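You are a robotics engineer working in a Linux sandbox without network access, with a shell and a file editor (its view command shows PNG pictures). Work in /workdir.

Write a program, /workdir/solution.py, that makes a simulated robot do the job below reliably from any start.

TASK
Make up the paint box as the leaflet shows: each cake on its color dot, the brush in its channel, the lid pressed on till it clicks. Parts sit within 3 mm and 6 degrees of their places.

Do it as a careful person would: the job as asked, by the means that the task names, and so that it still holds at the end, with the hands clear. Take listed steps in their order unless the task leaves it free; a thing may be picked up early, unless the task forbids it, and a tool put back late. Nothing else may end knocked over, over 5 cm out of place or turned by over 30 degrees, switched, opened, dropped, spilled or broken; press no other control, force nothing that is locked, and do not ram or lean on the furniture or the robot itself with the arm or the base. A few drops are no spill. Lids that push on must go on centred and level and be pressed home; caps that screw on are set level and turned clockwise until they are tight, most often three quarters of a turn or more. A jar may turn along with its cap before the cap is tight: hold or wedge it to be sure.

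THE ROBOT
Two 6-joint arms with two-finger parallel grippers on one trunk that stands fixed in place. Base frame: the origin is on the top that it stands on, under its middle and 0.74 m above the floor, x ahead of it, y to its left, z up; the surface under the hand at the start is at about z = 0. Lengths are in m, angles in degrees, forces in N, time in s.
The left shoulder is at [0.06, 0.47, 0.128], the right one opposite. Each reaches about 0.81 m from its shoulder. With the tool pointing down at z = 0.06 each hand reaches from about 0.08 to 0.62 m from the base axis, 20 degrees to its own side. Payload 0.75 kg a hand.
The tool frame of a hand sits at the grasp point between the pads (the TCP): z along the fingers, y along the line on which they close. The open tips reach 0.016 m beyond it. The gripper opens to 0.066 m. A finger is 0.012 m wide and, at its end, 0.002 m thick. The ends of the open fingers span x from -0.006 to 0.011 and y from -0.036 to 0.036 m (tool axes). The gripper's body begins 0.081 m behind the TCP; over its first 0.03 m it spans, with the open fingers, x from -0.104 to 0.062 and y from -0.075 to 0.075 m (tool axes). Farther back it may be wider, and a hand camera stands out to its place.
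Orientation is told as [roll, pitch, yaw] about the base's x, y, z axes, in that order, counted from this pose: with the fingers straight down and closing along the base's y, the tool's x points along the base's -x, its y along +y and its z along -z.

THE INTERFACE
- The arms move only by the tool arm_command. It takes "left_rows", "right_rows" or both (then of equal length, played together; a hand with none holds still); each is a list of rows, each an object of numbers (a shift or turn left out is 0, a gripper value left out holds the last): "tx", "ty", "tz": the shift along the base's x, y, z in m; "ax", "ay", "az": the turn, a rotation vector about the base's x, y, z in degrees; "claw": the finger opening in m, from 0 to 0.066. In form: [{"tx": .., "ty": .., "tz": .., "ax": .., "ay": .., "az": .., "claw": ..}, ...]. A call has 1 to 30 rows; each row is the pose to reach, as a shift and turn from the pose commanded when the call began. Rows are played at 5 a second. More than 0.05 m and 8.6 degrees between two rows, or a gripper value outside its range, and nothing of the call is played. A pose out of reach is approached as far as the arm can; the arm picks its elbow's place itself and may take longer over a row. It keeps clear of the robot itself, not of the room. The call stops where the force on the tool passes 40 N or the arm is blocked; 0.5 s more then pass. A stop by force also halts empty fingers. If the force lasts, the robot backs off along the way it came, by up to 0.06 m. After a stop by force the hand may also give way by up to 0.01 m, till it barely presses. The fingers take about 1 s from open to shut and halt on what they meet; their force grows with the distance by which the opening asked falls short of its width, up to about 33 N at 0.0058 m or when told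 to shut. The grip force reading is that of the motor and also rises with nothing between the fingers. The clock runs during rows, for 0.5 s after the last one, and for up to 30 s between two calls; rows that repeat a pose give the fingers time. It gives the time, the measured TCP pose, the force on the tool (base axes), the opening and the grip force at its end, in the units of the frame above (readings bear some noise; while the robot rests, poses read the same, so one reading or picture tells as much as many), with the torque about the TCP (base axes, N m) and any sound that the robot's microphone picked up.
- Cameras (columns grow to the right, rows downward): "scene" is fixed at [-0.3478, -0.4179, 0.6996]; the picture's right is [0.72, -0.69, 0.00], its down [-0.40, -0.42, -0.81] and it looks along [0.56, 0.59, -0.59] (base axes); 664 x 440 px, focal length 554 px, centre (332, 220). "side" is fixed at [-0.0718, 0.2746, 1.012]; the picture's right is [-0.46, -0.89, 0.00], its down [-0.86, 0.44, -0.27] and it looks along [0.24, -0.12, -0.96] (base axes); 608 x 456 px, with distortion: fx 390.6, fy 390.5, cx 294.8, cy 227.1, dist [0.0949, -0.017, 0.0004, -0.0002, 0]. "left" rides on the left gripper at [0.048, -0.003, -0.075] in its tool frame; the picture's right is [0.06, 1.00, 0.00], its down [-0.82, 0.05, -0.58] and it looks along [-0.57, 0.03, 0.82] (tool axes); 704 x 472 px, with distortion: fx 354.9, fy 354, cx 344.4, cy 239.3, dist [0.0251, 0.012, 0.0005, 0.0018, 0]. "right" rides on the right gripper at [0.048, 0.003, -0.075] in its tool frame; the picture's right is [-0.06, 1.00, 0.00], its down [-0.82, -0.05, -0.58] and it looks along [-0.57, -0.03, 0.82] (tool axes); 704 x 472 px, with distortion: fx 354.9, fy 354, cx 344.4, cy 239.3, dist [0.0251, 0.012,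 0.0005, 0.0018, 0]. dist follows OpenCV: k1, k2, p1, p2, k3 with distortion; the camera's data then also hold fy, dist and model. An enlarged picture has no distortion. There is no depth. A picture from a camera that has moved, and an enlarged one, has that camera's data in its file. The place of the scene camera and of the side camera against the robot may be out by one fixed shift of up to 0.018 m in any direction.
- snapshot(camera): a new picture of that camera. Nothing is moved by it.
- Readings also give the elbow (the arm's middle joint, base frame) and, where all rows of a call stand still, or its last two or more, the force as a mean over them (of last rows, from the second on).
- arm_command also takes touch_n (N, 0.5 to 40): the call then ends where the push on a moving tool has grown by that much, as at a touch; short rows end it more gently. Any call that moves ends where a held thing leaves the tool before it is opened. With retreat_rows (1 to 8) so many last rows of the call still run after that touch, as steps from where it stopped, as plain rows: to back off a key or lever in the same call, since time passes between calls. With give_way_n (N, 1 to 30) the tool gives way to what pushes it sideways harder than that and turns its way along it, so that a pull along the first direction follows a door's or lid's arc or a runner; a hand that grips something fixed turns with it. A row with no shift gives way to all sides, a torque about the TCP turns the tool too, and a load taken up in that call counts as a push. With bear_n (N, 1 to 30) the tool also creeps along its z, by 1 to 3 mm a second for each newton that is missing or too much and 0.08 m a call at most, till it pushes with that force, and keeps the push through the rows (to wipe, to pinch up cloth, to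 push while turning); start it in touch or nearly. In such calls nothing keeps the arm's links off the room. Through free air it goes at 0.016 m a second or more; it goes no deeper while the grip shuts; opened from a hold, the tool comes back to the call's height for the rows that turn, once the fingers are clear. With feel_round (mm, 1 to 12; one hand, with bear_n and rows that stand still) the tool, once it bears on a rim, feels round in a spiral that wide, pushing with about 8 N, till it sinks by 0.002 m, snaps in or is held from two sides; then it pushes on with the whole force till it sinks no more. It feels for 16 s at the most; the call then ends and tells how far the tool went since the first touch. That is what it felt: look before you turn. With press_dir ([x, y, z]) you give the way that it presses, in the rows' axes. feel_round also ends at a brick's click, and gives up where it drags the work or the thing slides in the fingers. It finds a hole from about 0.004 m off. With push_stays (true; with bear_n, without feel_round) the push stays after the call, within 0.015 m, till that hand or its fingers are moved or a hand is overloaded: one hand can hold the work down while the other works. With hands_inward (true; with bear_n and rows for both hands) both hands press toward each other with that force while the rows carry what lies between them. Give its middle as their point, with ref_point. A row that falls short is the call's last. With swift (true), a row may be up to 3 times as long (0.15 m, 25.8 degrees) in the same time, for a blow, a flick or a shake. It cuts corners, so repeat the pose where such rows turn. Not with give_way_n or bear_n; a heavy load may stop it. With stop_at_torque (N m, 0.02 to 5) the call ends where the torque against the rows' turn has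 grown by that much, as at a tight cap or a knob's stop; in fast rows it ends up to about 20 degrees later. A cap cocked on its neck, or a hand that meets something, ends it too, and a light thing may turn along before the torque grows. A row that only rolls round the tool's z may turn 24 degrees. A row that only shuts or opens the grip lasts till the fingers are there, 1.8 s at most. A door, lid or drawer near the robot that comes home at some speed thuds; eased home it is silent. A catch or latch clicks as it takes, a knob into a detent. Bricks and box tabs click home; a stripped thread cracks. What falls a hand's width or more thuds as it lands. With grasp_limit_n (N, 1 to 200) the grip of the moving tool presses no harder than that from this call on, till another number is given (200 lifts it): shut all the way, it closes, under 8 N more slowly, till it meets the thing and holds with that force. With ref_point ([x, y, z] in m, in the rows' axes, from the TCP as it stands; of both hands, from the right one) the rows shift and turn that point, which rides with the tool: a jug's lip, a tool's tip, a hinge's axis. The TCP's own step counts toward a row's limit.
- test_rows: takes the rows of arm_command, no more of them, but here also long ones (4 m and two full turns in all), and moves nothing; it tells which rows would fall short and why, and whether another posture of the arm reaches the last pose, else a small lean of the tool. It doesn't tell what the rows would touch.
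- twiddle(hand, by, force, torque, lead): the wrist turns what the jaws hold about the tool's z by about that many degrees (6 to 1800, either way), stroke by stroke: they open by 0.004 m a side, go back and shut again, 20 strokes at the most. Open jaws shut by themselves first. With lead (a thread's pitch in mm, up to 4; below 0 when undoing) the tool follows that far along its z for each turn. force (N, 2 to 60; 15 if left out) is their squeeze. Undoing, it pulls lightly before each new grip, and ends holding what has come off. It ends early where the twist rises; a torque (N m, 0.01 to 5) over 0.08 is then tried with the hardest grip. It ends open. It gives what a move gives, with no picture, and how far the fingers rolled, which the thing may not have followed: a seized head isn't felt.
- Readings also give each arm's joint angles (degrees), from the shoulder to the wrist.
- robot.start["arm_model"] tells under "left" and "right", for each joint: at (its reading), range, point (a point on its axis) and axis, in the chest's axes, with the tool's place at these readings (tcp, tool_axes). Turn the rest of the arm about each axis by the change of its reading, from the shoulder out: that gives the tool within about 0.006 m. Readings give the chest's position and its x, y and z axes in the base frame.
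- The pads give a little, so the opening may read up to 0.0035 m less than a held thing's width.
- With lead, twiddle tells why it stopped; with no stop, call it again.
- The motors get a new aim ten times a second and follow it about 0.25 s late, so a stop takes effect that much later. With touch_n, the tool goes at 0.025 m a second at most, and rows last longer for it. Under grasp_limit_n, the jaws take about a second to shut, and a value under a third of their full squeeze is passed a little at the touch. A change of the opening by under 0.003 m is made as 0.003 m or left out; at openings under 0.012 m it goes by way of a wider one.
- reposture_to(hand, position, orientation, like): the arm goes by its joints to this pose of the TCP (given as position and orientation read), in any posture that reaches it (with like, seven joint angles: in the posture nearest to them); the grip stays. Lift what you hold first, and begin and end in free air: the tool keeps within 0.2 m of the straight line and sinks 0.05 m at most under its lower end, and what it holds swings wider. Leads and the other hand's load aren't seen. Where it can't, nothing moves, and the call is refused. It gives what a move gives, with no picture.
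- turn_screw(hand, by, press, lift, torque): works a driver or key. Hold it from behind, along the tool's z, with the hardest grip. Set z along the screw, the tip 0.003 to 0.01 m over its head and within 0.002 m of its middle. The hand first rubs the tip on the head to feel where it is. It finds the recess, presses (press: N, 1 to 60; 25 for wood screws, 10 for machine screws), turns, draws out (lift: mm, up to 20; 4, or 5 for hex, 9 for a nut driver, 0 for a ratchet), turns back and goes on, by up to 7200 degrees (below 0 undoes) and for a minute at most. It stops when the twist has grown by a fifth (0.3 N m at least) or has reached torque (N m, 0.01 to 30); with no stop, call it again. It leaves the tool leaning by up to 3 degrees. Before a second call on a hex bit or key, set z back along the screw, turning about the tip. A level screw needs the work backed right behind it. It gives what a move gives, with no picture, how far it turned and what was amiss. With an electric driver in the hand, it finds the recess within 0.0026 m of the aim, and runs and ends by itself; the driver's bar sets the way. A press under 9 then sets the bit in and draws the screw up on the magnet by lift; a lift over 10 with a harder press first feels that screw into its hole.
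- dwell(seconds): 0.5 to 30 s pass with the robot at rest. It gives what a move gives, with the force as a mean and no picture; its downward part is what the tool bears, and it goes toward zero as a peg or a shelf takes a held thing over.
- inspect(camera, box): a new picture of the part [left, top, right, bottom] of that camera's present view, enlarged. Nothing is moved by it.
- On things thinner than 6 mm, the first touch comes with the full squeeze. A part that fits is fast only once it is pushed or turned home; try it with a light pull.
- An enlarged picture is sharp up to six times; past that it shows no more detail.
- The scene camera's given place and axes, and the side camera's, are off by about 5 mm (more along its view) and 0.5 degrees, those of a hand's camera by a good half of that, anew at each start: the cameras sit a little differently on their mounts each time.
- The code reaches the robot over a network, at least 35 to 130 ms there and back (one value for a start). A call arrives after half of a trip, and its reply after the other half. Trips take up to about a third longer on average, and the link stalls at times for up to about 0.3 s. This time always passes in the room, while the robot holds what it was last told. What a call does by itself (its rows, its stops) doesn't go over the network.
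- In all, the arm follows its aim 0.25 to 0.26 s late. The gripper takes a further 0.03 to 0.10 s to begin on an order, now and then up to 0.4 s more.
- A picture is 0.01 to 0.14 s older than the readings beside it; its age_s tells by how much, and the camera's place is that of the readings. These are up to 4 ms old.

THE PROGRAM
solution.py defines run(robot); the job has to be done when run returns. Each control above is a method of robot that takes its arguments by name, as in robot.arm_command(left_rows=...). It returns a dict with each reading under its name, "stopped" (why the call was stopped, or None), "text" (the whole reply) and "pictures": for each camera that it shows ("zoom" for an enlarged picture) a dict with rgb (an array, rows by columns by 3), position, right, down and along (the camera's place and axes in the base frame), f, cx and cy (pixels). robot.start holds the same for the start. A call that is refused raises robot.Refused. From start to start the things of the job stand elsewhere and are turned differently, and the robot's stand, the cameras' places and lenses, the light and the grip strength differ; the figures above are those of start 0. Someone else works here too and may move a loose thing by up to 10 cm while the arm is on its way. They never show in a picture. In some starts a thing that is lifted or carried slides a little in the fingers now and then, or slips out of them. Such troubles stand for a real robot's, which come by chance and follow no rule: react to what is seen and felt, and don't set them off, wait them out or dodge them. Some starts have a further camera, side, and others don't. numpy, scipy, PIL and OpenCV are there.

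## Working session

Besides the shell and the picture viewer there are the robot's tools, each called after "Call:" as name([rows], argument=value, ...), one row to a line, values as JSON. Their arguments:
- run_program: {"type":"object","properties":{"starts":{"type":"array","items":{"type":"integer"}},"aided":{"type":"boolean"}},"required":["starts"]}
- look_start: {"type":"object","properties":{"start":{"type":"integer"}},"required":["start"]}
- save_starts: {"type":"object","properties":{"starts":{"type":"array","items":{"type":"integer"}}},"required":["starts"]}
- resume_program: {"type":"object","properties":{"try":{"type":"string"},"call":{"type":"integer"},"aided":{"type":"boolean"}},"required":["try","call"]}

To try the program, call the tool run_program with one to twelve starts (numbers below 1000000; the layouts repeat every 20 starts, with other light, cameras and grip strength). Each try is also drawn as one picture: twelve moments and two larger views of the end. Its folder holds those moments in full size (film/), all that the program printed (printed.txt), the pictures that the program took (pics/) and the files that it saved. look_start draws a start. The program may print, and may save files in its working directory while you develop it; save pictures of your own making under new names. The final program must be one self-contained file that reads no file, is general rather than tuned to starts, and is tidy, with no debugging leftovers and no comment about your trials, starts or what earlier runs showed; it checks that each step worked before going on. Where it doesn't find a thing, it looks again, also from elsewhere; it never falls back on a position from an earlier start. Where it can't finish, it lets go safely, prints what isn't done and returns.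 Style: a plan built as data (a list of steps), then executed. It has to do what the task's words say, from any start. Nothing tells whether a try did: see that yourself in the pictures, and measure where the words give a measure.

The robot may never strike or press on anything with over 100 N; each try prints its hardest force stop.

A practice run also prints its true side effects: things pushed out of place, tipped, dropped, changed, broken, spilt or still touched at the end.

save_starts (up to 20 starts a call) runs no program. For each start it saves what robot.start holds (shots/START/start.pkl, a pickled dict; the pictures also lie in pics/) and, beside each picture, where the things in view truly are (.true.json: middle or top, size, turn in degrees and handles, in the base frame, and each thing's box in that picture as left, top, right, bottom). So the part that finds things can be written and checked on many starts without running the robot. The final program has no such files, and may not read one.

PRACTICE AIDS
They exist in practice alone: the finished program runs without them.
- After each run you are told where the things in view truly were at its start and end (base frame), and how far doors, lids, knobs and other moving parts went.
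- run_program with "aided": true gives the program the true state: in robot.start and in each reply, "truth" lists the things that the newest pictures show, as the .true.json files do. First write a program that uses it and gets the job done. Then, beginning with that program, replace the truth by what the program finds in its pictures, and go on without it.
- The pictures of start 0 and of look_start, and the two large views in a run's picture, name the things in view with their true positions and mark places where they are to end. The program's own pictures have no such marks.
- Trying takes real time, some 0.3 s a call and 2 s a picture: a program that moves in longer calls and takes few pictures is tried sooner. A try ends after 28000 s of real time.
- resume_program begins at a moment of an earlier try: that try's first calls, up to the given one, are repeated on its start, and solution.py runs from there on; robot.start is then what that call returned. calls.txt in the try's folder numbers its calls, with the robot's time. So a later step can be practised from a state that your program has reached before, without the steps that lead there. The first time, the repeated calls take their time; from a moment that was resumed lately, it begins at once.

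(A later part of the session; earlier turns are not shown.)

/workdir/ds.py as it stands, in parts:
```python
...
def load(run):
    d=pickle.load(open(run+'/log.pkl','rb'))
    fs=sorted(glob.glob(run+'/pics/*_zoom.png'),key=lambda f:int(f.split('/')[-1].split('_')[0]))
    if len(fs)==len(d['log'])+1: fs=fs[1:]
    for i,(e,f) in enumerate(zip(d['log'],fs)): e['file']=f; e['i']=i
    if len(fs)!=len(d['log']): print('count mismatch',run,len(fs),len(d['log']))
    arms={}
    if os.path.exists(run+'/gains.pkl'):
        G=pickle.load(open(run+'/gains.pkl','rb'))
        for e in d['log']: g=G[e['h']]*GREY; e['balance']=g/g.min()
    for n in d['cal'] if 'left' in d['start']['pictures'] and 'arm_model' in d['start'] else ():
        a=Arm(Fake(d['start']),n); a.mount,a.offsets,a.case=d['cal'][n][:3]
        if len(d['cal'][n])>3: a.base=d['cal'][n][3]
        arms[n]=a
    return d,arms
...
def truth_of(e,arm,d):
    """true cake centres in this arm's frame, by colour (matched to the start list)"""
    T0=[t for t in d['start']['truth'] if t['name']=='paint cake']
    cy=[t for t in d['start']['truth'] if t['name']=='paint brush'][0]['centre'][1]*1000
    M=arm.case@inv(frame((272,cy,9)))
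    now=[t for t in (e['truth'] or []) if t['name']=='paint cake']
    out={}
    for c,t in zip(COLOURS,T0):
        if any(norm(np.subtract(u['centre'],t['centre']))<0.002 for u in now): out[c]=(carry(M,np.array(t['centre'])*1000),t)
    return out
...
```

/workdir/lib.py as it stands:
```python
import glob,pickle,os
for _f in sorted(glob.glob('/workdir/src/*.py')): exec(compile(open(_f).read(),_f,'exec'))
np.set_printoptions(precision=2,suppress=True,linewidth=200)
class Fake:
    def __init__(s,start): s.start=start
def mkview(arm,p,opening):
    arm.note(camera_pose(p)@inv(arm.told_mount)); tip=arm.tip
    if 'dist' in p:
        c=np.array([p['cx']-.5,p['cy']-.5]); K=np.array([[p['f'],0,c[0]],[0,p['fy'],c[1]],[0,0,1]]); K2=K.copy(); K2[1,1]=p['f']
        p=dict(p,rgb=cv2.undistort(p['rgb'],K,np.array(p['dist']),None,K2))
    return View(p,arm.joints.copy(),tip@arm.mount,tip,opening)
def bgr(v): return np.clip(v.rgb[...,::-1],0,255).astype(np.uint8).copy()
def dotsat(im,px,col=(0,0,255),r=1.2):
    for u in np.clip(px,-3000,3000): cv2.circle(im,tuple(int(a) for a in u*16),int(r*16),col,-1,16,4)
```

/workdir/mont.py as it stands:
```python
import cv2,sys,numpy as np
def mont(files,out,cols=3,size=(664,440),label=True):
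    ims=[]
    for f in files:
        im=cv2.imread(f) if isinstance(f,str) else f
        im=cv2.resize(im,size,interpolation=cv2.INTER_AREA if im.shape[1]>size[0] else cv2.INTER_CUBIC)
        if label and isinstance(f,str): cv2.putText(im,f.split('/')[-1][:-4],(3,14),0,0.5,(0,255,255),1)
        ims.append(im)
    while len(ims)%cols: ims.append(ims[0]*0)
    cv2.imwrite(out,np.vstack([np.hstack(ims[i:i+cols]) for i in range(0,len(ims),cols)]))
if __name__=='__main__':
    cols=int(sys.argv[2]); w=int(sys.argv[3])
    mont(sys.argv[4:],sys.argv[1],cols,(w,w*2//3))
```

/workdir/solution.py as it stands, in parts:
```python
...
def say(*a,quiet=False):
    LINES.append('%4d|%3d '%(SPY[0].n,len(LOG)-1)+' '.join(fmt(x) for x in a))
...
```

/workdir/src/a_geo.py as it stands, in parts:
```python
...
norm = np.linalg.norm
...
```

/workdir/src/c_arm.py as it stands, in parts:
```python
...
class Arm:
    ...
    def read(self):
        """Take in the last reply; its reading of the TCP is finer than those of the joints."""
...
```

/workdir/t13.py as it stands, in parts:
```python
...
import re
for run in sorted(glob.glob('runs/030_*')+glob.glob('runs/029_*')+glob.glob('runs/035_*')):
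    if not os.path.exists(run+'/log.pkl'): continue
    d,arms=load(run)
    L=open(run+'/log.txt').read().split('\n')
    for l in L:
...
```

```bash
cd /workdir && for r in runs/038_*; do echo == $r; grep -A16 -E "FORCED" $r/log.txt | grep -E "FORCED|held|set down|see |TROUBLE" | cut -c1-130; done
cat > t14.py <<'EOF'
exec(open('ds.py').read())
for run in sorted(glob.glob('runs/030_*')+glob.glob('runs/03[578]_*')):
    if not os.path.exists(run+'/log.pkl'): continue
    d,arms=load(run)
    for l in open(run+'/log.txt'):
        if '  over [' in l:
            i=int(l[5:8]); out=[]
            A,B=[[t for t in d['log'][k]['truth'] if t['name']=='paint cake'] for k in (i,i+1)]
            sh=[]
            for a in A:
                b=min(B,key=lambda b:norm(np.subtract(a['centre'],b['centre']))); sh.append(np.subtract(b['centre'],a['centre'])*1000)
            print(run[5:],len(sh),'cakes shift mean',np.mean(sh,0),'max',np.abs(sh).max(0),[x.strip()[9:] for x in open(run+'/log.txt') if 'BRUSH' in x][1])
EOF
python3 t14.py
```

```text
== runs/038_start154
== runs/038_start156
== runs/038_start157
== runs/038_start160
== runs/038_start162
== runs/038_start163
== runs/038_start166
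== runs/038_start168
 649|120 FORCED by faces
 662|121   see pink [190.75 -346.78 11.15] tilt 89.79 score [0.99 0.94]
 666|121   held 12.20
 669|122   set down [249.48 -288.76 20.23] lean 6.07 tilt 90.00
030_start70 11 cakes shift mean [0. 0. 0.] max [0. 0. 0.] RUSH [1.20 -0.68 -0.00 -0.00 -0.00 0.01] 1.00
030_start72 11 cakes shift mean [-0.27 -0.09  0.  ] max [1. 1. 0.] RUSH [-0.01 -1.12 -0.00 -0.00 -0.00 0.33] 1.00
030_start73 11 cakes shift mean [-1.  0.  0.] max [2. 0. 0.] RUSH [0.60 -0.67 -0.00 -0.00 -0.00 0.21] 1.00
030_start75 11 cakes shift mean [-1.18 -0.82  0.  ] max [2. 1. 0.] RUSH [-0.66 -0.71 0.00 0.00 0.00 0.03] 0.94
030_start76 11 cakes shift mean [0. 0. 0.] max [0. 0. 0.] RUSH [-0.12 -0.79 -0.00 -0.00 0.00 0.37] 0.98
030_start77 11 cakes shift mean [-0.27 -0.09  0.  ] max [1. 1. 0.] RUSH [0.33 -0.74 0.00 0.00 -0.00 0.51] 0.93
030_start78 11 cakes shift mean [-0.09  0.18  0.  ] max [1. 1. 0.] RUSH [-0.41 0.67 0.00 0.00 -0.00 0.52] 1.00
030_start79 11 cakes shift mean [-0.91 -0.73  0.  ] max [2. 1. 0.] RUSH [0.35 -0.94 0.00 0.00 0.00 0.33] 0.93
030_start80 11 cakes shift mean [-3.36  0.09  0.  ] max [5. 1. 0.] RUSH [0.98 0.71 -0.00 -0.00 0.00 0.03] 1.00
030_start83 11 cakes shift mean [-0.45  0.    0.  ] max [1. 0. 0.] RUSH [0.30 -0.89 0.00 -0.00 -0.00 -0.00] 0.97
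030_start88 11 cakes shift mean [0. 0. 0.] max [0. 0. 0.] RUSH [1.17 -1.18 -0.00 -0.00 0.00 0.04] 1.00
030_start94 11 cakes shift mean [-0.27  0.09  0.  ] max [1. 1. 0.] RUSH [0.73 1.99 -0.00 -0.00 0.00 -0.06] 1.00
035_start134 11 cakes shift mean [-2.    1.18  0.  ] max [3. 2. 0.] BRUSH [1.05 0.68 0.00 0.00 0.00 0.10] 1.00
037_start134 11 cakes shift mean [0. 0. 0.] max [0. 0. 0.] RUSH [0.98 1.85 -0.00 -0.00 0.00 0.03] 1.00
037_start140 11 cakes shift mean [0.18 0.   0.  ] max [1. 0. 0.] RUSH [1.07 -0.15 -0.00 -0.00 0.00 0.04] 1.00
038_start154 11 cakes shift mean [0. 0. 0.] max [0. 0. 0.] RUSH [-0.61 1.71 -0.00 -0.00 0.00 0.06] 1.00
038_start156 11 cakes shift mean [0.09 0.   0.  ] max [1. 0. 0.] RUSH [0.94 0.51 0.00 0.00 0.00 0.23] 0.95
038_start157 11 cakes shift mean [0. 0. 0.] max [0. 0. 0.] RUSH [1.01 -1.28 -0.00 -0.00 -0.00 0.02] 1.00
038_start160 11 cakes shift mean [0. 0. 0.] max [0. 0. 0.] RUSH [1.00 1.48 -0.00 -0.00 -0.00 0.17] 1.00
038_start162 11 cakes shift mean [0. 0. 0.] max [0. 0. 0.] RUSH [1.02 -0.44 -0.00 -0.00 0.00 0.17] 1.00
038_start163 11 cakes shift mean [0. 0. 0.] max [0. 0. 0.] RUSH [0.75 0.40 0.00 0.00 0.00 0.09] 1.00
038_start166 11 cakes shift mean [0. 0. 0.] max [0. 0. 0.] RUSH [0.90 -0.59 0.00 0.00 -0.00 0.27] 1.00
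038_start168 11 cakes shift mean [0.82 0.09 0.  ] max [2. 1. 0.] RUSH [-0.17 -0.67 -0.00 -0.00 -0.00 0.22] 1.00
```

```bash
cd /workdir && python3 final.py && cp solution.py old/final_039.py && grep -c "say(" solution.py
```

```text
once: ['numpy', 'run']
undefined: set()
2064 lines; long: []
0
```

Call:
run_program(starts=[200,201,202,203,204,205,206,207,208,209])

```text
start 200: the program ran to its end; ended at 1001 s after 842 calls; force stops 0; side effects: none; picture: runs/039_start200/film.png
truly, at the start (base frame, m): paint cake middle [0.091, 0.337, 0.007], turned -145.0 degrees; paint cake middle [0.27, -0.166, 0.016], turned 0.0 degrees; paint cake middle [0.278, 0.285, 0.016], turned 56.0 degrees; paint cake middle [0.405, -0.244, 0.011], turned -31.0 degrees; paint cake middle [0.401, -0.189, 0.016], turned 3.0 degrees; paint cake middle [0.2, 0.255, 0.016], turned -142.0 degrees; paint cake middle [0.281, -0.243, 0.011], turned -53.0 degrees; paint cake middle [0.362, 0.26, 0.016], turned -86.0 degrees; paint cake middle [0.242, -0.116, 0.016], turned 61.0 degrees; paint cake middle [0.384, 0.383, 0.007], turned -98.0 degrees; paint cake middle [0.397, 0.306, 0.016], turned 51.0 degrees; paint brush middle [0.202, 0.07, 0.022], turned -90.0 degrees; paint case lid middle [0.363, 0.07, 0.018], turned -90.0 degrees; paint case middle [0.272, 0.07, 0.013], turned -90.0 degrees; paint kit board middle [0.297, 0.07, 0.011], turned -90.0 degrees; day cup middle [0.28, -0.303, 0.015], turned -90.0 degrees
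truly, at the end (base frame, m): paint cake middle [0.277, 0.203, 0.019], turned -90.0 degrees; paint cake middle [0.277, 0.179, 0.019], turned -90.0 degrees; paint cake middle [0.277, 0.155, 0.019], turned -90.0 degrees; paint cake middle [0.277, 0.13, 0.019], turned 90.0 degrees; paint cake middle [0.278, 0.106, 0.019], turned -89.0 degrees; paint cake middle [0.278, 0.083, 0.019], turned 90.0 degrees; paint cake middle [0.278, 0.058, 0.019], turned 90.0 degrees; paint cake middle [0.278, 0.034, 0.019], turned -90.0 degrees; paint cake middle [0.278, 0.011, 0.019], turned 90.0 degrees; paint cake middle [0.278, -0.013, 0.019], turned -90.0 degrees; paint cake middle [0.278, -0.038, 0.019], turned -90.0 degrees; paint brush middle [0.254, 0.083, 0.017], turned -90.0 degrees; paint case lid middle [0.271, 0.082, 0.021], turned -90.0 degrees; day cup middle [0.21, -0.397, 0.015], turned -90.0 degrees; day cup middle [0.28, -0.375, 0.015], turned -90.0 degrees; day cup middle [0.21, -0.324, 0.015], turned -90.0 degrees
Done: the cakes and the brush are in, and the lid has clicked shut.

start 201: the program ran to its end; ended at 994 s after 877 calls; force stops 0; side effects: none; picture: runs/039_start201/film.png
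truly, at the start (base frame, m): paint cake middle [0.197, 0.262, 0.016], turned -52.0 degrees; paint cake middle [0.335, -0.226, 0.016], turned 145.0 degrees; paint cake middle [0.273, 0.189, 0.016], turned 162.0 degrees; paint cake middle [0.361, -0.345, 0.011], turned 148.0 degrees; paint cake middle [0.256, -0.239, 0.016], turned -27.0 degrees; paint cake middle [0.215, 0.153, 0.016], turned 132.0 degrees; paint cake middle [0.17, -0.18, 0.007], turned 143.0 degrees; paint cake middle [0.353, 0.15, 0.016], turned -44.0 degrees; paint cake middle [0.288, -0.297, 0.016], turned 177.0 degrees; paint cake middle [0.308, 0.267, 0.016], turned 107.0 degrees; paint cake middle [0.406, 0.218, 0.016], turned -132.0 degrees; paint brush middle [0.202, -0.03, 0.022], turned -90.0 degrees; paint case lid middle [0.363, -0.03, 0.018], turned -90.0 degrees; paint case middle [0.272, -0.03, 0.013], turned -90.0 degrees; paint kit board middle [0.297, -0.03, 0.011], turned -90.0 degrees; paint box leaflet middle [0.571, -0.103, 0.133], turned -101.0 degrees
truly, at the end (base frame, m): paint cake middle [0.278, 0.088, 0.019], turned -90.0 degrees; paint cake middle [0.278, 0.065, 0.019], turned 90.0 degrees; paint cake middle [0.278, 0.041, 0.019], turned 90.0 degrees; paint cake middle [0.278, 0.016, 0.019], turned -90.0 degrees; paint cake middle [0.278, -0.008, 0.019], turned 89.0 degrees; paint cake middle [0.278, -0.032, 0.019], turned -89.0 degrees; paint cake middle [0.278, -0.056, 0.019], turned -90.0 degrees; paint cake middle [0.277, -0.08, 0.019], turned 89.0 degrees; paint cake middle [0.278, -0.104, 0.019], turned -90.0 degrees; paint cake middle [0.277, -0.128, 0.019], turned -90.0 degrees; paint cake middle [0.277, -0.152, 0.019], turned 90.0 degrees; paint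 brush middle [0.254, -0.032, 0.017], turned -90.0 degrees; paint case lid middle [0.271, -0.032, 0.021], turned -90.0 degrees; day cup middle [0.21, -0.424, 0.015], turned -90.0 degrees; day cup middle [0.28, -0.403, 0.015], turned -90.0 degrees; timer battery middle [0.36, -0.417, 0.029], turned -90.0 degrees
Done: the cakes and the brush are in, and the lid has clicked shut.

start 202: the program ran to its end; ended at 1329 s after 1085 calls; force stops 5, the hardest at 48 N; side effects: none; picture: runs/039_start202/film.png
truly, at the start (base frame, m): paint cake middle [0.269, 0.348, 0.007], turned 148.0 degrees; paint cake middle [0.216, -0.242, 0.016], turned 11.0 degrees; paint cake middle [0.316, 0.187, 0.016], turned -174.0 degrees; paint cake middle [0.274, -0.31, 0.016], turned -149.0 degrees; paint cake middle [0.388, -0.3, 0.016], turned 145.0 degrees; paint cake middle [0.201, 0.178, 0.016], turned -48.0 degrees; paint cake middle [0.172, -0.295, 0.01], turned 21.0 degrees; paint cake middle [0.417, 0.258, 0.012], turned -92.0 degrees; paint cake middle [0.343, -0.282, 0.016], turned 155.0 degrees; paint cake middle [0.355, 0.155, 0.016], turned 175.0 degrees; paint cake middle [0.348, 0.286, 0.007], turned 120.0 degrees; paint brush middle [0.202, -0.03, 0.022], turned -90.0 degrees; paint case lid middle [0.363, -0.03, 0.018], turned -90.0 degrees; paint case middle [0.272, -0.03, 0.013], turned -90.0 degrees; paint kit board middle [0.297, -0.03, 0.011], turned -90.0 degrees; paint box leaflet middle [0.567, -0.111, 0.133], turned -103.0 degrees
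truly, at the end (base frame, m): paint cake middle [0.243, 0.093, 0.019], turned 94.0 degrees; paint cake middle [0.245, 0.068, 0.019], turned -86.0 degrees; paint cake middle [0.247, 0.044, 0.019], turned 94.0 degrees; paint cake middle [0.249, 0.021, 0.019], turned -86.0 degrees; paint cake middle [0.251, -0.003, 0.019], turned 94.0 degrees; paint cake middle [0.253, -0.027, 0.019], turned -86.0 degrees; paint cake middle [0.255, -0.051, 0.019], turned 95.0 degrees; paint cake middle [0.302, 0.059, 0.033], turned 136.0 degrees; paint cake middle [0.258, -0.099, 0.019], turned -86.0 degrees; paint cake middle [0.26, -0.123, 0.019], turned -86.0 degrees; paint cake middle [0.262, -0.147, 0.019], turned -86.0 degrees; paint brush middle [0.202, -0.031, 0.022], turned -90.0 degrees; paint case lid middle [0.296, 0.08, 0.018], turned -86.0 degrees; day cup middle [0.28, -0.403, 0.015], turned -90.0 degrees; day cup middle [0.21, -0.424, 0.015], turned -90.0 degrees; timer battery middle [0.36, -0.417, 0.029], turned -90.0 degrees
Trying to put the brown cake on its dot: the left hand met something: stopped in row 4 (left hand): the force on the tool passed its limit at 40 N (the readings are from after the stop); the commanded pose is now the measured one
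Trying to put the teal cake on its dot: the teal cake wasn't at its place any more
Trying to put the teal cake on its dot: the teal cake wasn't at its place any more
Trying to put the teal cake on its dot: the teal cake wasn't at its place any more
Trying to put the teal cake on its dot: the teal cake wasn't at its place any more
Trying to have every cake on its dot: the teal cake wasn't at its place any more
Trying to have every cake on its dot: the teal cake wasn't at its place any more
Trying to have every cake on its dot: the teal cake wasn't at its place any more
Trying to have every cake on its dot: the teal cake wasn't at its place any more
Trying to have every cake on its dot: the teal cake wasn't at its place any more
Not done: have every cake on its dot; lay the brush in its channel; press the lid on till it clicks

start 203: the program ran to its end; ended at 972 s after 800 calls; force stops 0; side effects: none; picture: runs/039_start203/film.png
truly, at the start (base frame, m): paint cake middle [0.194, 0.274, 0.014], turned -177.0 degrees; paint cake middle [0.227, -0.233, 0.016], turned 126.0 degrees; paint cake middle [0.299, 0.22, 0.016], turned -177.0 degrees; paint cake middle [0.425, -0.265, 0.007], turned -12.0 degrees; paint cake middle [0.328, -0.269, 0.016], turned 43.0 degrees; paint cake middle [0.191, 0.18, 0.016], turned -114.0 degrees; paint cake middle [0.281, -0.316, 0.016], turned 103.0 degrees; paint cake middle [0.42, 0.222, 0.007], turned -3.0 degrees; paint cake middle [0.353, -0.224, 0.016], turned 73.0 degrees; paint cake middle [0.199, 0.122, 0.016], turned -159.0 degrees; paint cake middle [0.244, 0.152, 0.016], turned 101.0 degrees; paint brush middle [0.202, -0.03, 0.022], turned -90.0 degrees; paint case lid middle [0.363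, -0.03, 0.018], turned -90.0 degrees; paint case middle [0.272, -0.03, 0.013], turned -90.0 degrees; paint kit board middle [0.297, -0.03, 0.011], turned -90.0 degrees; paint box leaflet middle [0.558, 0.01, 0.133], turned -94.0 degrees
truly, at the end (base frame, m): paint cake middle [0.276, 0.082, 0.019], turned 91.0 degrees; paint cake middle [0.276, 0.058, 0.019], turned 91.0 degrees; paint cake middle [0.277, 0.034, 0.019], turned 91.0 degrees; paint cake middle [0.277, 0.01, 0.019], turned -89.0 degrees; paint cake middle [0.277, -0.014, 0.019], turned 91.0 degrees; paint cake middle [0.278, -0.038, 0.019], turned -89.0 degrees; paint cake middle [0.278, -0.062, 0.019], turned -89.0 degrees; paint cake middle [0.278, -0.086, 0.019], turned -89.0 degrees; paint cake middle [0.279, -0.11, 0.019], turned 91.0 degrees; paint cake middle [0.279, -0.134, 0.019], turned 91.0 degrees; paint cake middle [0.279, -0.158, 0.019], turned -89.0 degrees; paint brush middle [0.253, -0.038, 0.017], turned -89.0 degrees; paint case lid middle [0.271, -0.038, 0.021], turned -89.0 degrees; day cup middle [0.21, -0.424, 0.015], turned -90.0 degrees; day cup middle [0.28, -0.403, 0.015], turned -90.0 degrees; timer battery middle [0.36, -0.417, 0.029], turned -90.0 degrees
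Done: the cakes and the brush are in, and the lid has clicked shut.

start 204: the program ran to its end; ended at 670 s after 590 calls; force stops 0; side effects: none; picture: runs/039_start204/film.png
truly, at the start (base frame, m): paint cake middle [0.247, 0.368, 0.016], turned -146.0 degrees; paint cake middle [0.392, -0.173, 0.016], turned 1.0 degrees; paint cake middle [0.306, 0.387, 0.007], turned 67.0 degrees; paint cake middle [0.239, -0.245, 0.007], turned 84.0 degrees; paint cake middle [0.182, -0.081, 0.013], turned 90.0 degrees; paint cake middle [0.298, 0.237, 0.016], turned 180.0 degrees; paint cake middle [0.176, -0.209, 0.012], turned -149.0 degrees; paint cake middle [0.353, 0.269, 0.016], turned -120.0 degrees; paint cake middle [0.294, -0.162, 0.016], turned -44.0 degrees; paint cake middle [0.193, 0.217, 0.016], turned 46.0 degrees; paint cake middle [0.288, 0.283, 0.016], turned -71.0 degrees; paint brush middle [0.202, 0.07, 0.022], turned -90.0 degrees; paint case lid middle [0.363, 0.07, 0.018], turned -90.0 degrees; paint kit board middle [0.297, 0.07, 0.011], turned -90.0 degrees; paint case middle [0.272, 0.07, 0.013], turned -90.0 degrees; paint box leaflet middle [0.524, 0.135, 0.133], turned -90.0 degrees
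truly, at the end (base frame, m): paint cake middle [0.275, 0.197, 0.019], turned 90.0 degrees; paint cake middle [0.275, 0.173, 0.019], turned 90.0 degrees; paint cake middle [0.276, 0.149, 0.019], turned -90.0 degrees; paint cake middle [0.276, 0.125, 0.019], turned -89.0 degrees; paint cake middle [0.182, -0.081, 0.013], turned 90.0 degrees; paint cake middle [0.277, 0.077, 0.019], turned 89.0 degrees; paint cake middle [0.276, 0.053, 0.019], turned 90.0 degrees; paint cake middle [0.277, 0.029, 0.019], turned 90.0 degrees; paint cake middle [0.277, 0.005, 0.019], turned 91.0 degrees; paint cake middle [0.277, -0.019, 0.019], turned -89.0 degrees; paint cake middle [0.278, -0.043, 0.019], turned 91.0 degrees; paint brush middle [0.202, 0.07, 0.022], turned -90.0 degrees; paint case lid middle [0.363, 0.07, 0.018], turned -90.0 degrees; day cup middle [0.21, -0.397, 0.015], turned -90.0 degrees; day cup middle [0.28, -0.375, 0.015], turned -90.0 degrees; day cup middle [0.21, -0.324, 0.015], turned -90.0 degrees
Trying to put the pink cake on its dot: the left hand can't get there
Trying to put the pink cake on its dot: the left hand can't get there
Trying to put the pink cake on its dot: the left hand can't get there
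Trying to put the pink cake on its dot: the left hand can't get there
Trying to have every cake on its dot: the left hand can't get there
Trying to have every cake on its dot: the left hand can't get there
Trying to have every cake on its dot: the left hand can't get there
Trying to have every cake on its dot: the left hand can't get there
Trying to have every cake on its dot: the left hand can't get there
Not done: have every cake on its dot; lay the brush in its channel; press the lid on till it clicks

start 205: the program ran to its end; ended at 1028 s after 901 calls; force stops 0; side effects: none; picture: runs/039_start205/film.png
truly, at the start (base frame, m): paint cake middle [0.25, 0.247, 0.016], turned -138.0 degrees; paint cake middle [0.194, -0.158, 0.016], turned -122.0 degrees; paint cake middle [0.416, 0.27, 0.012], turned -46.0 degrees; paint cake middle [0.33, -0.22, 0.016], turned -150.0 degrees; paint cake middle [0.295, -0.274, 0.016], turned 24.0 degrees; paint cake middle [0.363, 0.189, 0.016], turned 97.0 degrees; paint cake middle [0.23, -0.335, 0.014], turned 19.0 degrees; paint cake middle [0.346, 0.285, 0.01], turned -110.0 degrees; paint cake middle [0.397, -0.336, 0.013], turned -27.0 degrees; paint cake middle [0.244, 0.173, 0.016], turned 163.0 degrees; paint cake middle [0.173, 0.187, 0.011], turned 98.0 degrees; paint brush middle [0.202, -0.03, 0.022], turned -90.0 degrees; paint case lid middle [0.363, -0.03, 0.018], turned -90.0 degrees; paint case middle [0.272, -0.03, 0.013], turned -90.0 degrees; paint kit board middle [0.297, -0.03, 0.011], turned -90.0 degrees; paint box leaflet middle [0.575, -0.023, 0.133], turned -95.0 degrees
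truly, at the end (base frame, m): paint cake middle [0.279, 0.085, 0.019], turned 89.0 degrees; paint cake middle [0.278, 0.061, 0.019], turned 89.0 degrees; paint cake middle [0.278, 0.037, 0.019], turned 89.0 degrees; paint cake middle [0.278, 0.013, 0.019], turned 89.0 degrees; paint cake middle [0.277, -0.011, 0.019], turned 89.0 degrees; paint cake middle [0.277, -0.035, 0.019], turned -91.0 degrees; paint cake middle [0.277, -0.059, 0.019], turned 89.0 degrees; paint cake middle [0.276, -0.083, 0.019], turned 89.0 degrees; paint cake middle [0.276, -0.107, 0.019], turned -91.0 degrees; paint cake middle [0.276, -0.131, 0.019], turned -91.0 degrees; paint cake middle [0.275, -0.155, 0.019], turned -91.0 degrees; paint brush middle [0.253, -0.035, 0.017], turned -91.0 degrees; paint case lid middle [0.27, -0.035, 0.021], turned -91.0 degrees; day cup middle [0.21, -0.424, 0.015], turned -90.0 degrees; day cup middle [0.28, -0.403, 0.015], turned -90.0 degrees; timer battery middle [0.36, -0.417, 0.029], turned -90.0 degrees
Done: the cakes and the brush are in, and the lid has clicked shut.

start 206: the program ran to its end; ended at 1046 s after 847 calls; force stops 0; side effects: none; picture: runs/039_start206/film.png
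truly, at the start (base frame, m): paint cake middle [0.188, 0.23, 0.016], turned 169.0 degrees; paint cake middle [0.418, -0.282, 0.012], turned 124.0 degrees; paint cake middle [0.359, 0.183, 0.016], turned -100.0 degrees; paint cake middle [0.353, -0.346, 0.011], turned 127.0 degrees; paint cake middle [0.257, -0.257, 0.016], turned 7.0 degrees; paint cake middle [0.191, 0.16, 0.016], turned 92.0 degrees; paint cake middle [0.265, -0.338, 0.012], turned 126.0 degrees; paint cake middle [0.406, 0.211, 0.016], turned -176.0 degrees; paint cake middle [0.182, -0.301, 0.014], turned 31.0 degrees; paint cake middle [0.294, 0.263, 0.016], turned -151.0 degrees; paint cake middle [0.372, 0.274, 0.014], turned 140.0 degrees; paint brush middle [0.202, -0.03, 0.022], turned -90.0 degrees; paint case lid middle [0.364, -0.011, 0.018], turned -96.0 degrees; paint box leaflet middle [0.565, 0.086, 0.133], turned -84.0 degrees; paint kit board middle [0.297, -0.03, 0.011], turned -90.0 degrees; paint case middle [0.272, -0.03, 0.013], turned -90.0 degrees
truly, at the end (base frame, m): paint cake middle [0.275, 0.098, 0.019], turned 91.0 degrees; paint cake middle [0.275, 0.074, 0.019], turned -89.0 degrees; paint cake middle [0.275, 0.05, 0.019], turned 90.0 degrees; paint cake middle [0.276, 0.026, 0.019], turned -89.0 degrees; paint cake middle [0.276, 0.002, 0.019], turned -90.0 degrees; paint cake middle [0.276, -0.022, 0.019], turned 90.0 degrees; paint cake middle [0.277, -0.046, 0.019], turned 91.0 degrees; paint cake middle [0.277, -0.07, 0.019], turned 91.0 degrees; paint cake middle [0.277, -0.094, 0.019], turned 91.0 degrees; paint cake middle [0.277, -0.118, 0.019], turned -89.0 degrees; paint cake middle [0.277, -0.142, 0.019], turned 91.0 degrees; paint brush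 middle [0.253, -0.022, 0.017], turned -89.0 degrees; paint case lid middle [0.269, -0.022, 0.021], turned -89.0 degrees; day cup middle [0.28, -0.403, 0.015], turned -90.0 degrees; day cup middle [0.21, -0.424, 0.015], turned -90.0 degrees; timer battery middle [0.36, -0.417, 0.029], turned -90.0 degrees
Done: the cakes and the brush are in, and the lid has clicked shut.

start 207: the program ran to its end; ended at 952 s after 789 calls; force stops 0; side effects: none; picture: runs/039_start207/film.png
truly, at the start (base frame, m): paint cake middle [0.198, 0.314, 0.016], turned 153.0 degrees; paint cake middle [0.362, -0.17, 0.016], turned -89.0 degrees; paint cake middle [0.381, 0.252, 0.016], turned 59.0 degrees; paint cake middle [0.214, -0.138, 0.016], turned 16.0 degrees; paint cake middle [0.246, -0.236, 0.016], turned -119.0 degrees; paint cake middle [0.292, 0.27, 0.016], turned -87.0 degrees; paint cake middle [0.276, -0.289, 0.012], turned -18.0 degrees; paint cake middle [0.286, 0.337, 0.01], turned 179.0 degrees; paint cake middle [0.188, -0.294, 0.011], turned 118.0 degrees; paint cake middle [0.3, 0.208, 0.016], turned 121.0 degrees; paint cake middle [0.211, 0.172, 0.016], turned 74.0 degrees; paint brush middle [0.202, 0.02, 0.022], turned -90.0 degrees; paint case lid middle [0.363, 0.02, 0.018], turned -90.0 degrees; paint case middle [0.272, 0.02, 0.013], turned -90.0 degrees; paint kit board middle [0.297, 0.02, 0.011], turned -90.0 degrees; paint box leaflet middle [0.547, 0.022, 0.133], turned -96.0 degrees
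truly, at the end (base frame, m): paint cake middle [0.277, 0.148, 0.019], turned 90.0 degrees; paint cake middle [0.276, 0.124, 0.019], turned -90.0 degrees; paint cake middle [0.277, 0.1, 0.019], turned 91.0 degrees; paint cake middle [0.277, 0.075, 0.019], turned -90.0 degrees; paint cake middle [0.277, 0.051, 0.019], turned 90.0 degrees; paint cake middle [0.277, 0.028, 0.019], turned -91.0 degrees; paint cake middle [0.277, 0.004, 0.019], turned 90.0 degrees; paint cake middle [0.277, -0.021, 0.019], turned -90.0 degrees; paint cake middle [0.277, -0.044, 0.019], turned 90.0 degrees; paint cake middle [0.277, -0.068, 0.019], turned -90.0 degrees; paint cake middle [0.277, -0.092, 0.019], turned 90.0 degrees; paint brush middle [0.253, 0.029, 0.017], turned -90.0 degrees; paint case lid middle [0.27, 0.028, 0.021], turned -90.0 degrees; day cup middle [0.21, -0.374, 0.015], turned -90.0 degrees; day cup middle [0.28, -0.353, 0.015], turned -90.0 degrees; day cup middle [0.28, -0.425, 0.015], turned -90.0 degrees
Done: the cakes and the brush are in, and the lid has clicked shut.

start 208: the program ran to its end; ended at 992 s after 836 calls; force stops 0; side effects: none; picture: runs/039_start208/film.png
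truly, at the start (base frame, m): paint cake middle [0.129, 0.288, 0.007], turned 150.0 degrees; paint cake middle [0.179, -0.165, 0.013], turned -135.0 degrees; paint cake middle [0.173, 0.092, 0.01], turned -21.0 degrees; paint cake middle [0.25, -0.304, 0.016], turned 86.0 degrees; paint cake middle [0.185, -0.347, 0.01], turned 109.0 degrees; paint cake middle [0.287, 0.248, 0.016], turned 74.0 degrees; paint cake middle [0.385, -0.32, 0.016], turned -113.0 degrees; paint cake middle [0.218, 0.162, 0.016], turned -120.0 degrees; paint cake middle [0.276, -0.258, 0.016], turned -26.0 degrees; paint cake middle [0.398, 0.266, 0.016], turned 166.0 degrees; paint cake middle [0.402, 0.202, 0.016], turned -96.0 degrees; paint brush middle [0.202, -0.03, 0.022], turned -90.0 degrees; paint case lid middle [0.363, -0.03, 0.018], turned -90.0 degrees; paint case middle [0.272, -0.03, 0.013], turned -90.0 degrees; paint kit board middle [0.297, -0.03, 0.011], turned -90.0 degrees; paint box leaflet middle [0.59, -0.007, 0.133], turned -91.0 degrees
truly, at the end (base frame, m): paint cake middle [0.274, 0.09, 0.019], turned 91.0 degrees; paint cake middle [0.275, 0.066, 0.019], turned 91.0 degrees; paint cake middle [0.275, 0.042, 0.019], turned -89.0 degrees; paint cake middle [0.276, 0.018, 0.019], turned -89.0 degrees; paint cake middle [0.276, -0.006, 0.019], turned 91.0 degrees; paint cake middle [0.277, -0.03, 0.019], turned 91.0 degrees; paint cake middle [0.277, -0.054, 0.019], turned 91.0 degrees; paint cake middle [0.278, -0.078, 0.019], turned -88.0 degrees; paint cake middle [0.278, -0.102, 0.019], turned 92.0 degrees; paint cake middle [0.278, -0.126, 0.019], turned 91.0 degrees; paint cake middle [0.279, -0.15, 0.019], turned 91.0 degrees; paint brush middle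 [0.253, -0.031, 0.017], turned -89.0 degrees; paint case lid middle [0.27, -0.03, 0.021], turned -89.0 degrees; day cup middle [0.21, -0.424, 0.015], turned -90.0 degrees; day cup middle [0.28, -0.403, 0.015], turned -90.0 degrees; day cup middle [0.28, -0.475, 0.015], turned -90.0 degrees
Done: the cakes and the brush are in, and the lid has clicked shut.

start 209: the program ran to its end; ended at 997 s after 876 calls; force stops 0; side effects: none; picture: runs/039_start209/film.png
truly, at the start (base frame, m): paint cake middle [0.192, 0.345, 0.007], turned -141.0 degrees; paint cake middle [0.176, -0.332, 0.01], turned -170.0 degrees; paint cake middle [0.272, 0.187, 0.016], turned -89.0 degrees; paint cake middle [0.227, -0.276, 0.016], turned -147.0 degrees; paint cake middle [0.219, -0.182, 0.016], turned -180.0 degrees; paint cake middle [0.309, 0.229, 0.016], turned -60.0 degrees; paint cake middle [0.173, -0.048, 0.007], turned -179.0 degrees; paint cake middle [0.356, 0.174, 0.016], turned -96.0 degrees; paint cake middle [0.305, -0.296, 0.016], turned 162.0 degrees; paint cake middle [0.195, 0.106, 0.016], turned 22.0 degrees; paint cake middle [0.414, 0.207, 0.013], turned 146.0 degrees; paint brush middle [0.202, -0.03, 0.022], turned -90.0 degrees; paint case lid middle [0.363, -0.03, 0.018], turned -90.0 degrees; paint case middle [0.272, -0.03, 0.013], turned -90.0 degrees; paint kit board middle [0.297, -0.03, 0.011], turned -90.0 degrees; paint box leaflet middle [0.553, -0.119, 0.133], turned -98.0 degrees
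truly, at the end (base frame, m): paint cake middle [0.275, 0.089, 0.019], turned -89.0 degrees; paint cake middle [0.275, 0.065, 0.019], turned -89.0 degrees; paint cake middle [0.276, 0.041, 0.019], turned -89.0 degrees; paint cake middle [0.276, 0.018, 0.019], turned 91.0 degrees; paint cake middle [0.276, -0.007, 0.019], turned -89.0 degrees; paint cake middle [0.277, -0.031, 0.019], turned 91.0 degrees; paint cake middle [0.277, -0.055, 0.019], turned -89.0 degrees; paint cake middle [0.278, -0.079, 0.019], turned -89.0 degrees; paint cake middle [0.278, -0.103, 0.019], turned -89.0 degrees; paint cake middle [0.278, -0.127, 0.019], turned 91.0 degrees; paint cake middle [0.279, -0.151, 0.019], turned 92.0 degrees; paint brush middle [0.253, -0.032, 0.017], turned -89.0 degrees; paint case lid middle [0.27, -0.031, 0.021], turned -89.0 degrees; day cup middle [0.21, -0.424, 0.015], turned -90.0 degrees; day cup middle [0.28, -0.403, 0.015], turned -90.0 degrees; day cup middle [0.28, -0.475, 0.015], turned -90.0 degrees
Trying to put the red cake on its dot: the red cake wasn't at its place any more
Done: the cakes and the brush are in, and the lid has clicked shut.
```

View /workdir/runs/039_start202/film.png

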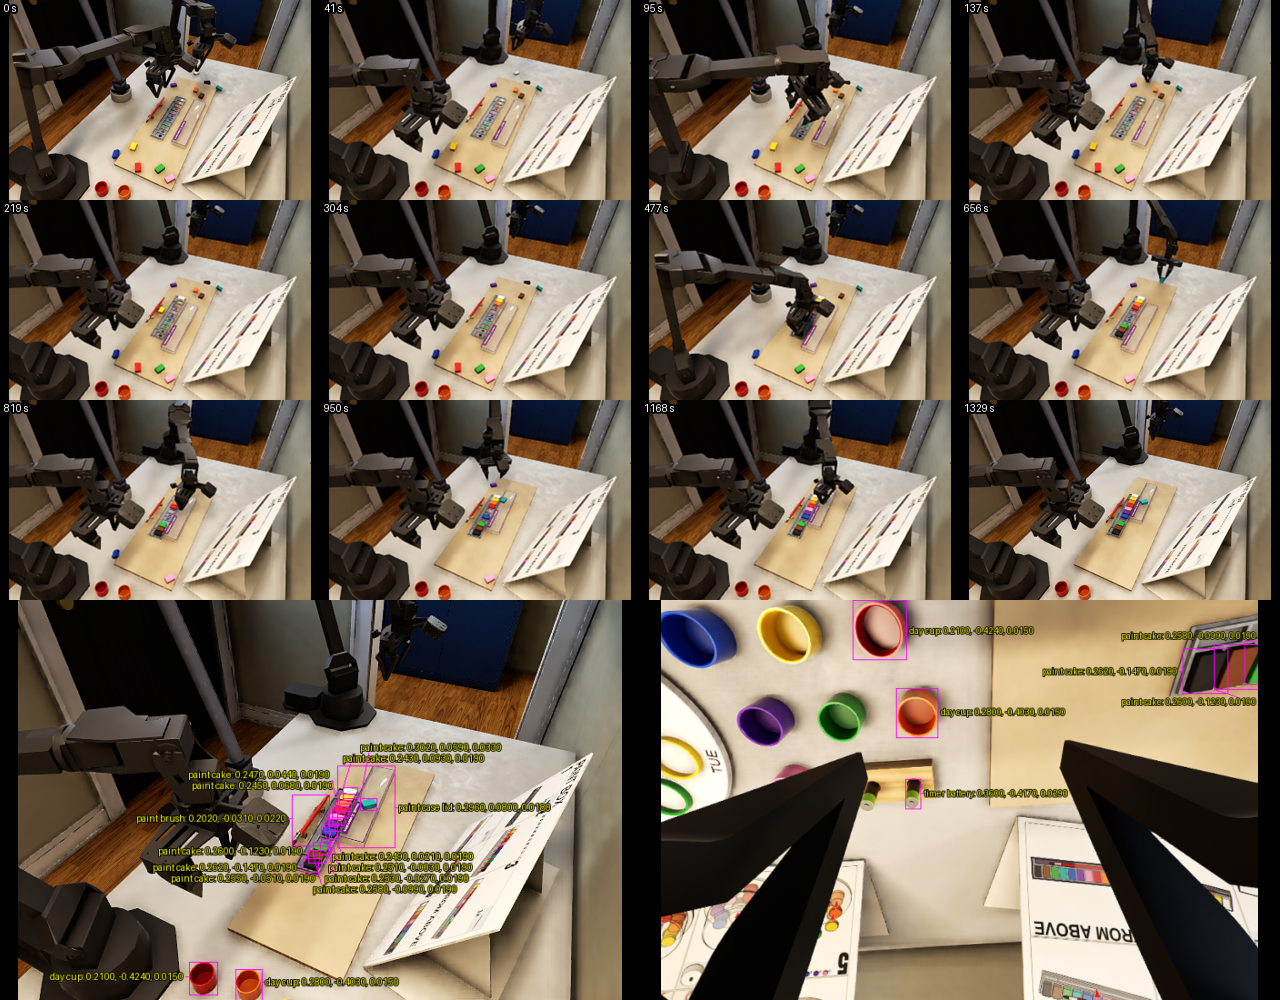

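```bash
cd /workdir/runs/039_start202 && ls pics/*_zoom.png | wc -l; grep -v -E "arm_command$|test_rows$|inspect$" calls.txt | head; awk '$4=="inspect"{printf "%s(%s) ",$1,$2}' calls.txt
```

```text
186
3(5.2) 5(7.7) 7(11.8) 9(16.1) 11(19.3) 13(23.1) 15(25.7) 17(28.0) 21(33.7) 25(37.1) 29(41.1) 33(45.2) 37(52.5) 39(55.0) 41(59.2) 43(63.4) 45(66.6) 47(70.4) 49(73.0) 51(75.3) 55(81.0) 59(84.7) 63(89.0) 68(96.4) 72(102.0) 76(105.5) 82(112.7) 86(115.8) 92(123.8) 97(130.4) 109(144.9) 113(147.2) 119(155.3) 123(161.3) 136(178.2) 140(183.1) 146(190.0) 150(192.3) 156(200.4) 161(206.4) 173(224.0) 177(226.1) 186(238.3) 190(244.5) 201(259.2) 205(264.2) 209(267.1) 213(269.4) 219(277.3) 223(283.6) 232(295.2) 236(300.2) 242(307.2) 246(310.6) 252(318.7) 256(324.0) 266(337.2) 270(342.2) 276(349.7) 282(354.8) 288(363.0) 293(371.1) 304(387.6) 308(390.0) 314(397.9) 318(404.1) 323(411.8) 332(421.2) 336(423.5) 343(433.1) 348(437.6) 357(447.3) 361(449.6) 367(457.4) 371(463.5) 378(472.5) 382(477.4) 388(484.6) 392(486.6) 399(495.6) 404(501.2) 420(520.7) 437(545.1) 441(547.5) 445(549.7) 451(557.3) 455(563.9) 464(575.5) 468(580.4) 472(583.7) 476(586.5) 482(594.3) 487(601.8) 496(613.5) 500(618.4) 507(626.9) 517(634.0) 523(641.9) 530(656.1) 541(671.2) 545(673.7) 551(681.6) 556(687.6) 573(711.2) 579(720.7) 585(729.1) 591(737.1) 595(739.7) 599(742.6) 605(750.9) 610(756.2) 626(778.6) 630(783.7) 634(788.0) 640(796.0) 644(798.1) 650(806.2) 655(811.3) 671(834.1) 675(839.2) 679(843.4) 685(851.7) 689(854.4) 695(861.9) 700(867.0) 717(890.6) 721(895.7) 725(900.1) 729(904.1) 733(907.1) 740(916.5) 744(922.1) 753(933.9) 757(938.9) 763(946.2) 767(950.0) 774(959.2) 778(963.6) 788(976.9) 792(981.7) 798(989.7) 806(998.8) 813(1008.1) 817(1013.6) 826(1025.9) 830(1030.8) 834(1033.3) 840(1041.4) 844(1043.7) 852(1053.9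) 857(1058.9) 873(1081.7) 877(1086.8) 881(1091.0) 885(1093.0) 891(1101.0) 895(1103.3) 901(1111.1) 906(1116.2) 923(1140.3) 927(1145.4) 931(1149.6) 935(1151.5) 941(1159.6) 945(1162.1) 951(1169.6) 956(1174.7) 973(1198.6) 977(1203.7) 981(1207.9) 985(1209.8) 991(1217.6) 995(1219.8) 1001(1227.3) 1006(1232.3) 1023(1255.7) 1027(1260.7) 1031(1265.1) 1035(1267.0) 1041(1274.8) 1045(1277.3) 1051(1285.2) 1056(1290.3) 1073(1314.1) 1077(1319.1) 1081(1323.5) 
```

```bash
cd /workdir/runs/039_start202/pics && ls *_zoom.png | sort -n > /tmp/l.txt && python3 ../../../mont.py /tmp/m.png 6 300 $(sed -n '23,25p;37,41p;84,111p' /tmp/l.txt) && python3 ../../../mont.py /tmp/m2.png 5 360 $(sed -n '106,125p' /tmp/l.txt)
```

```text
(no output)
```

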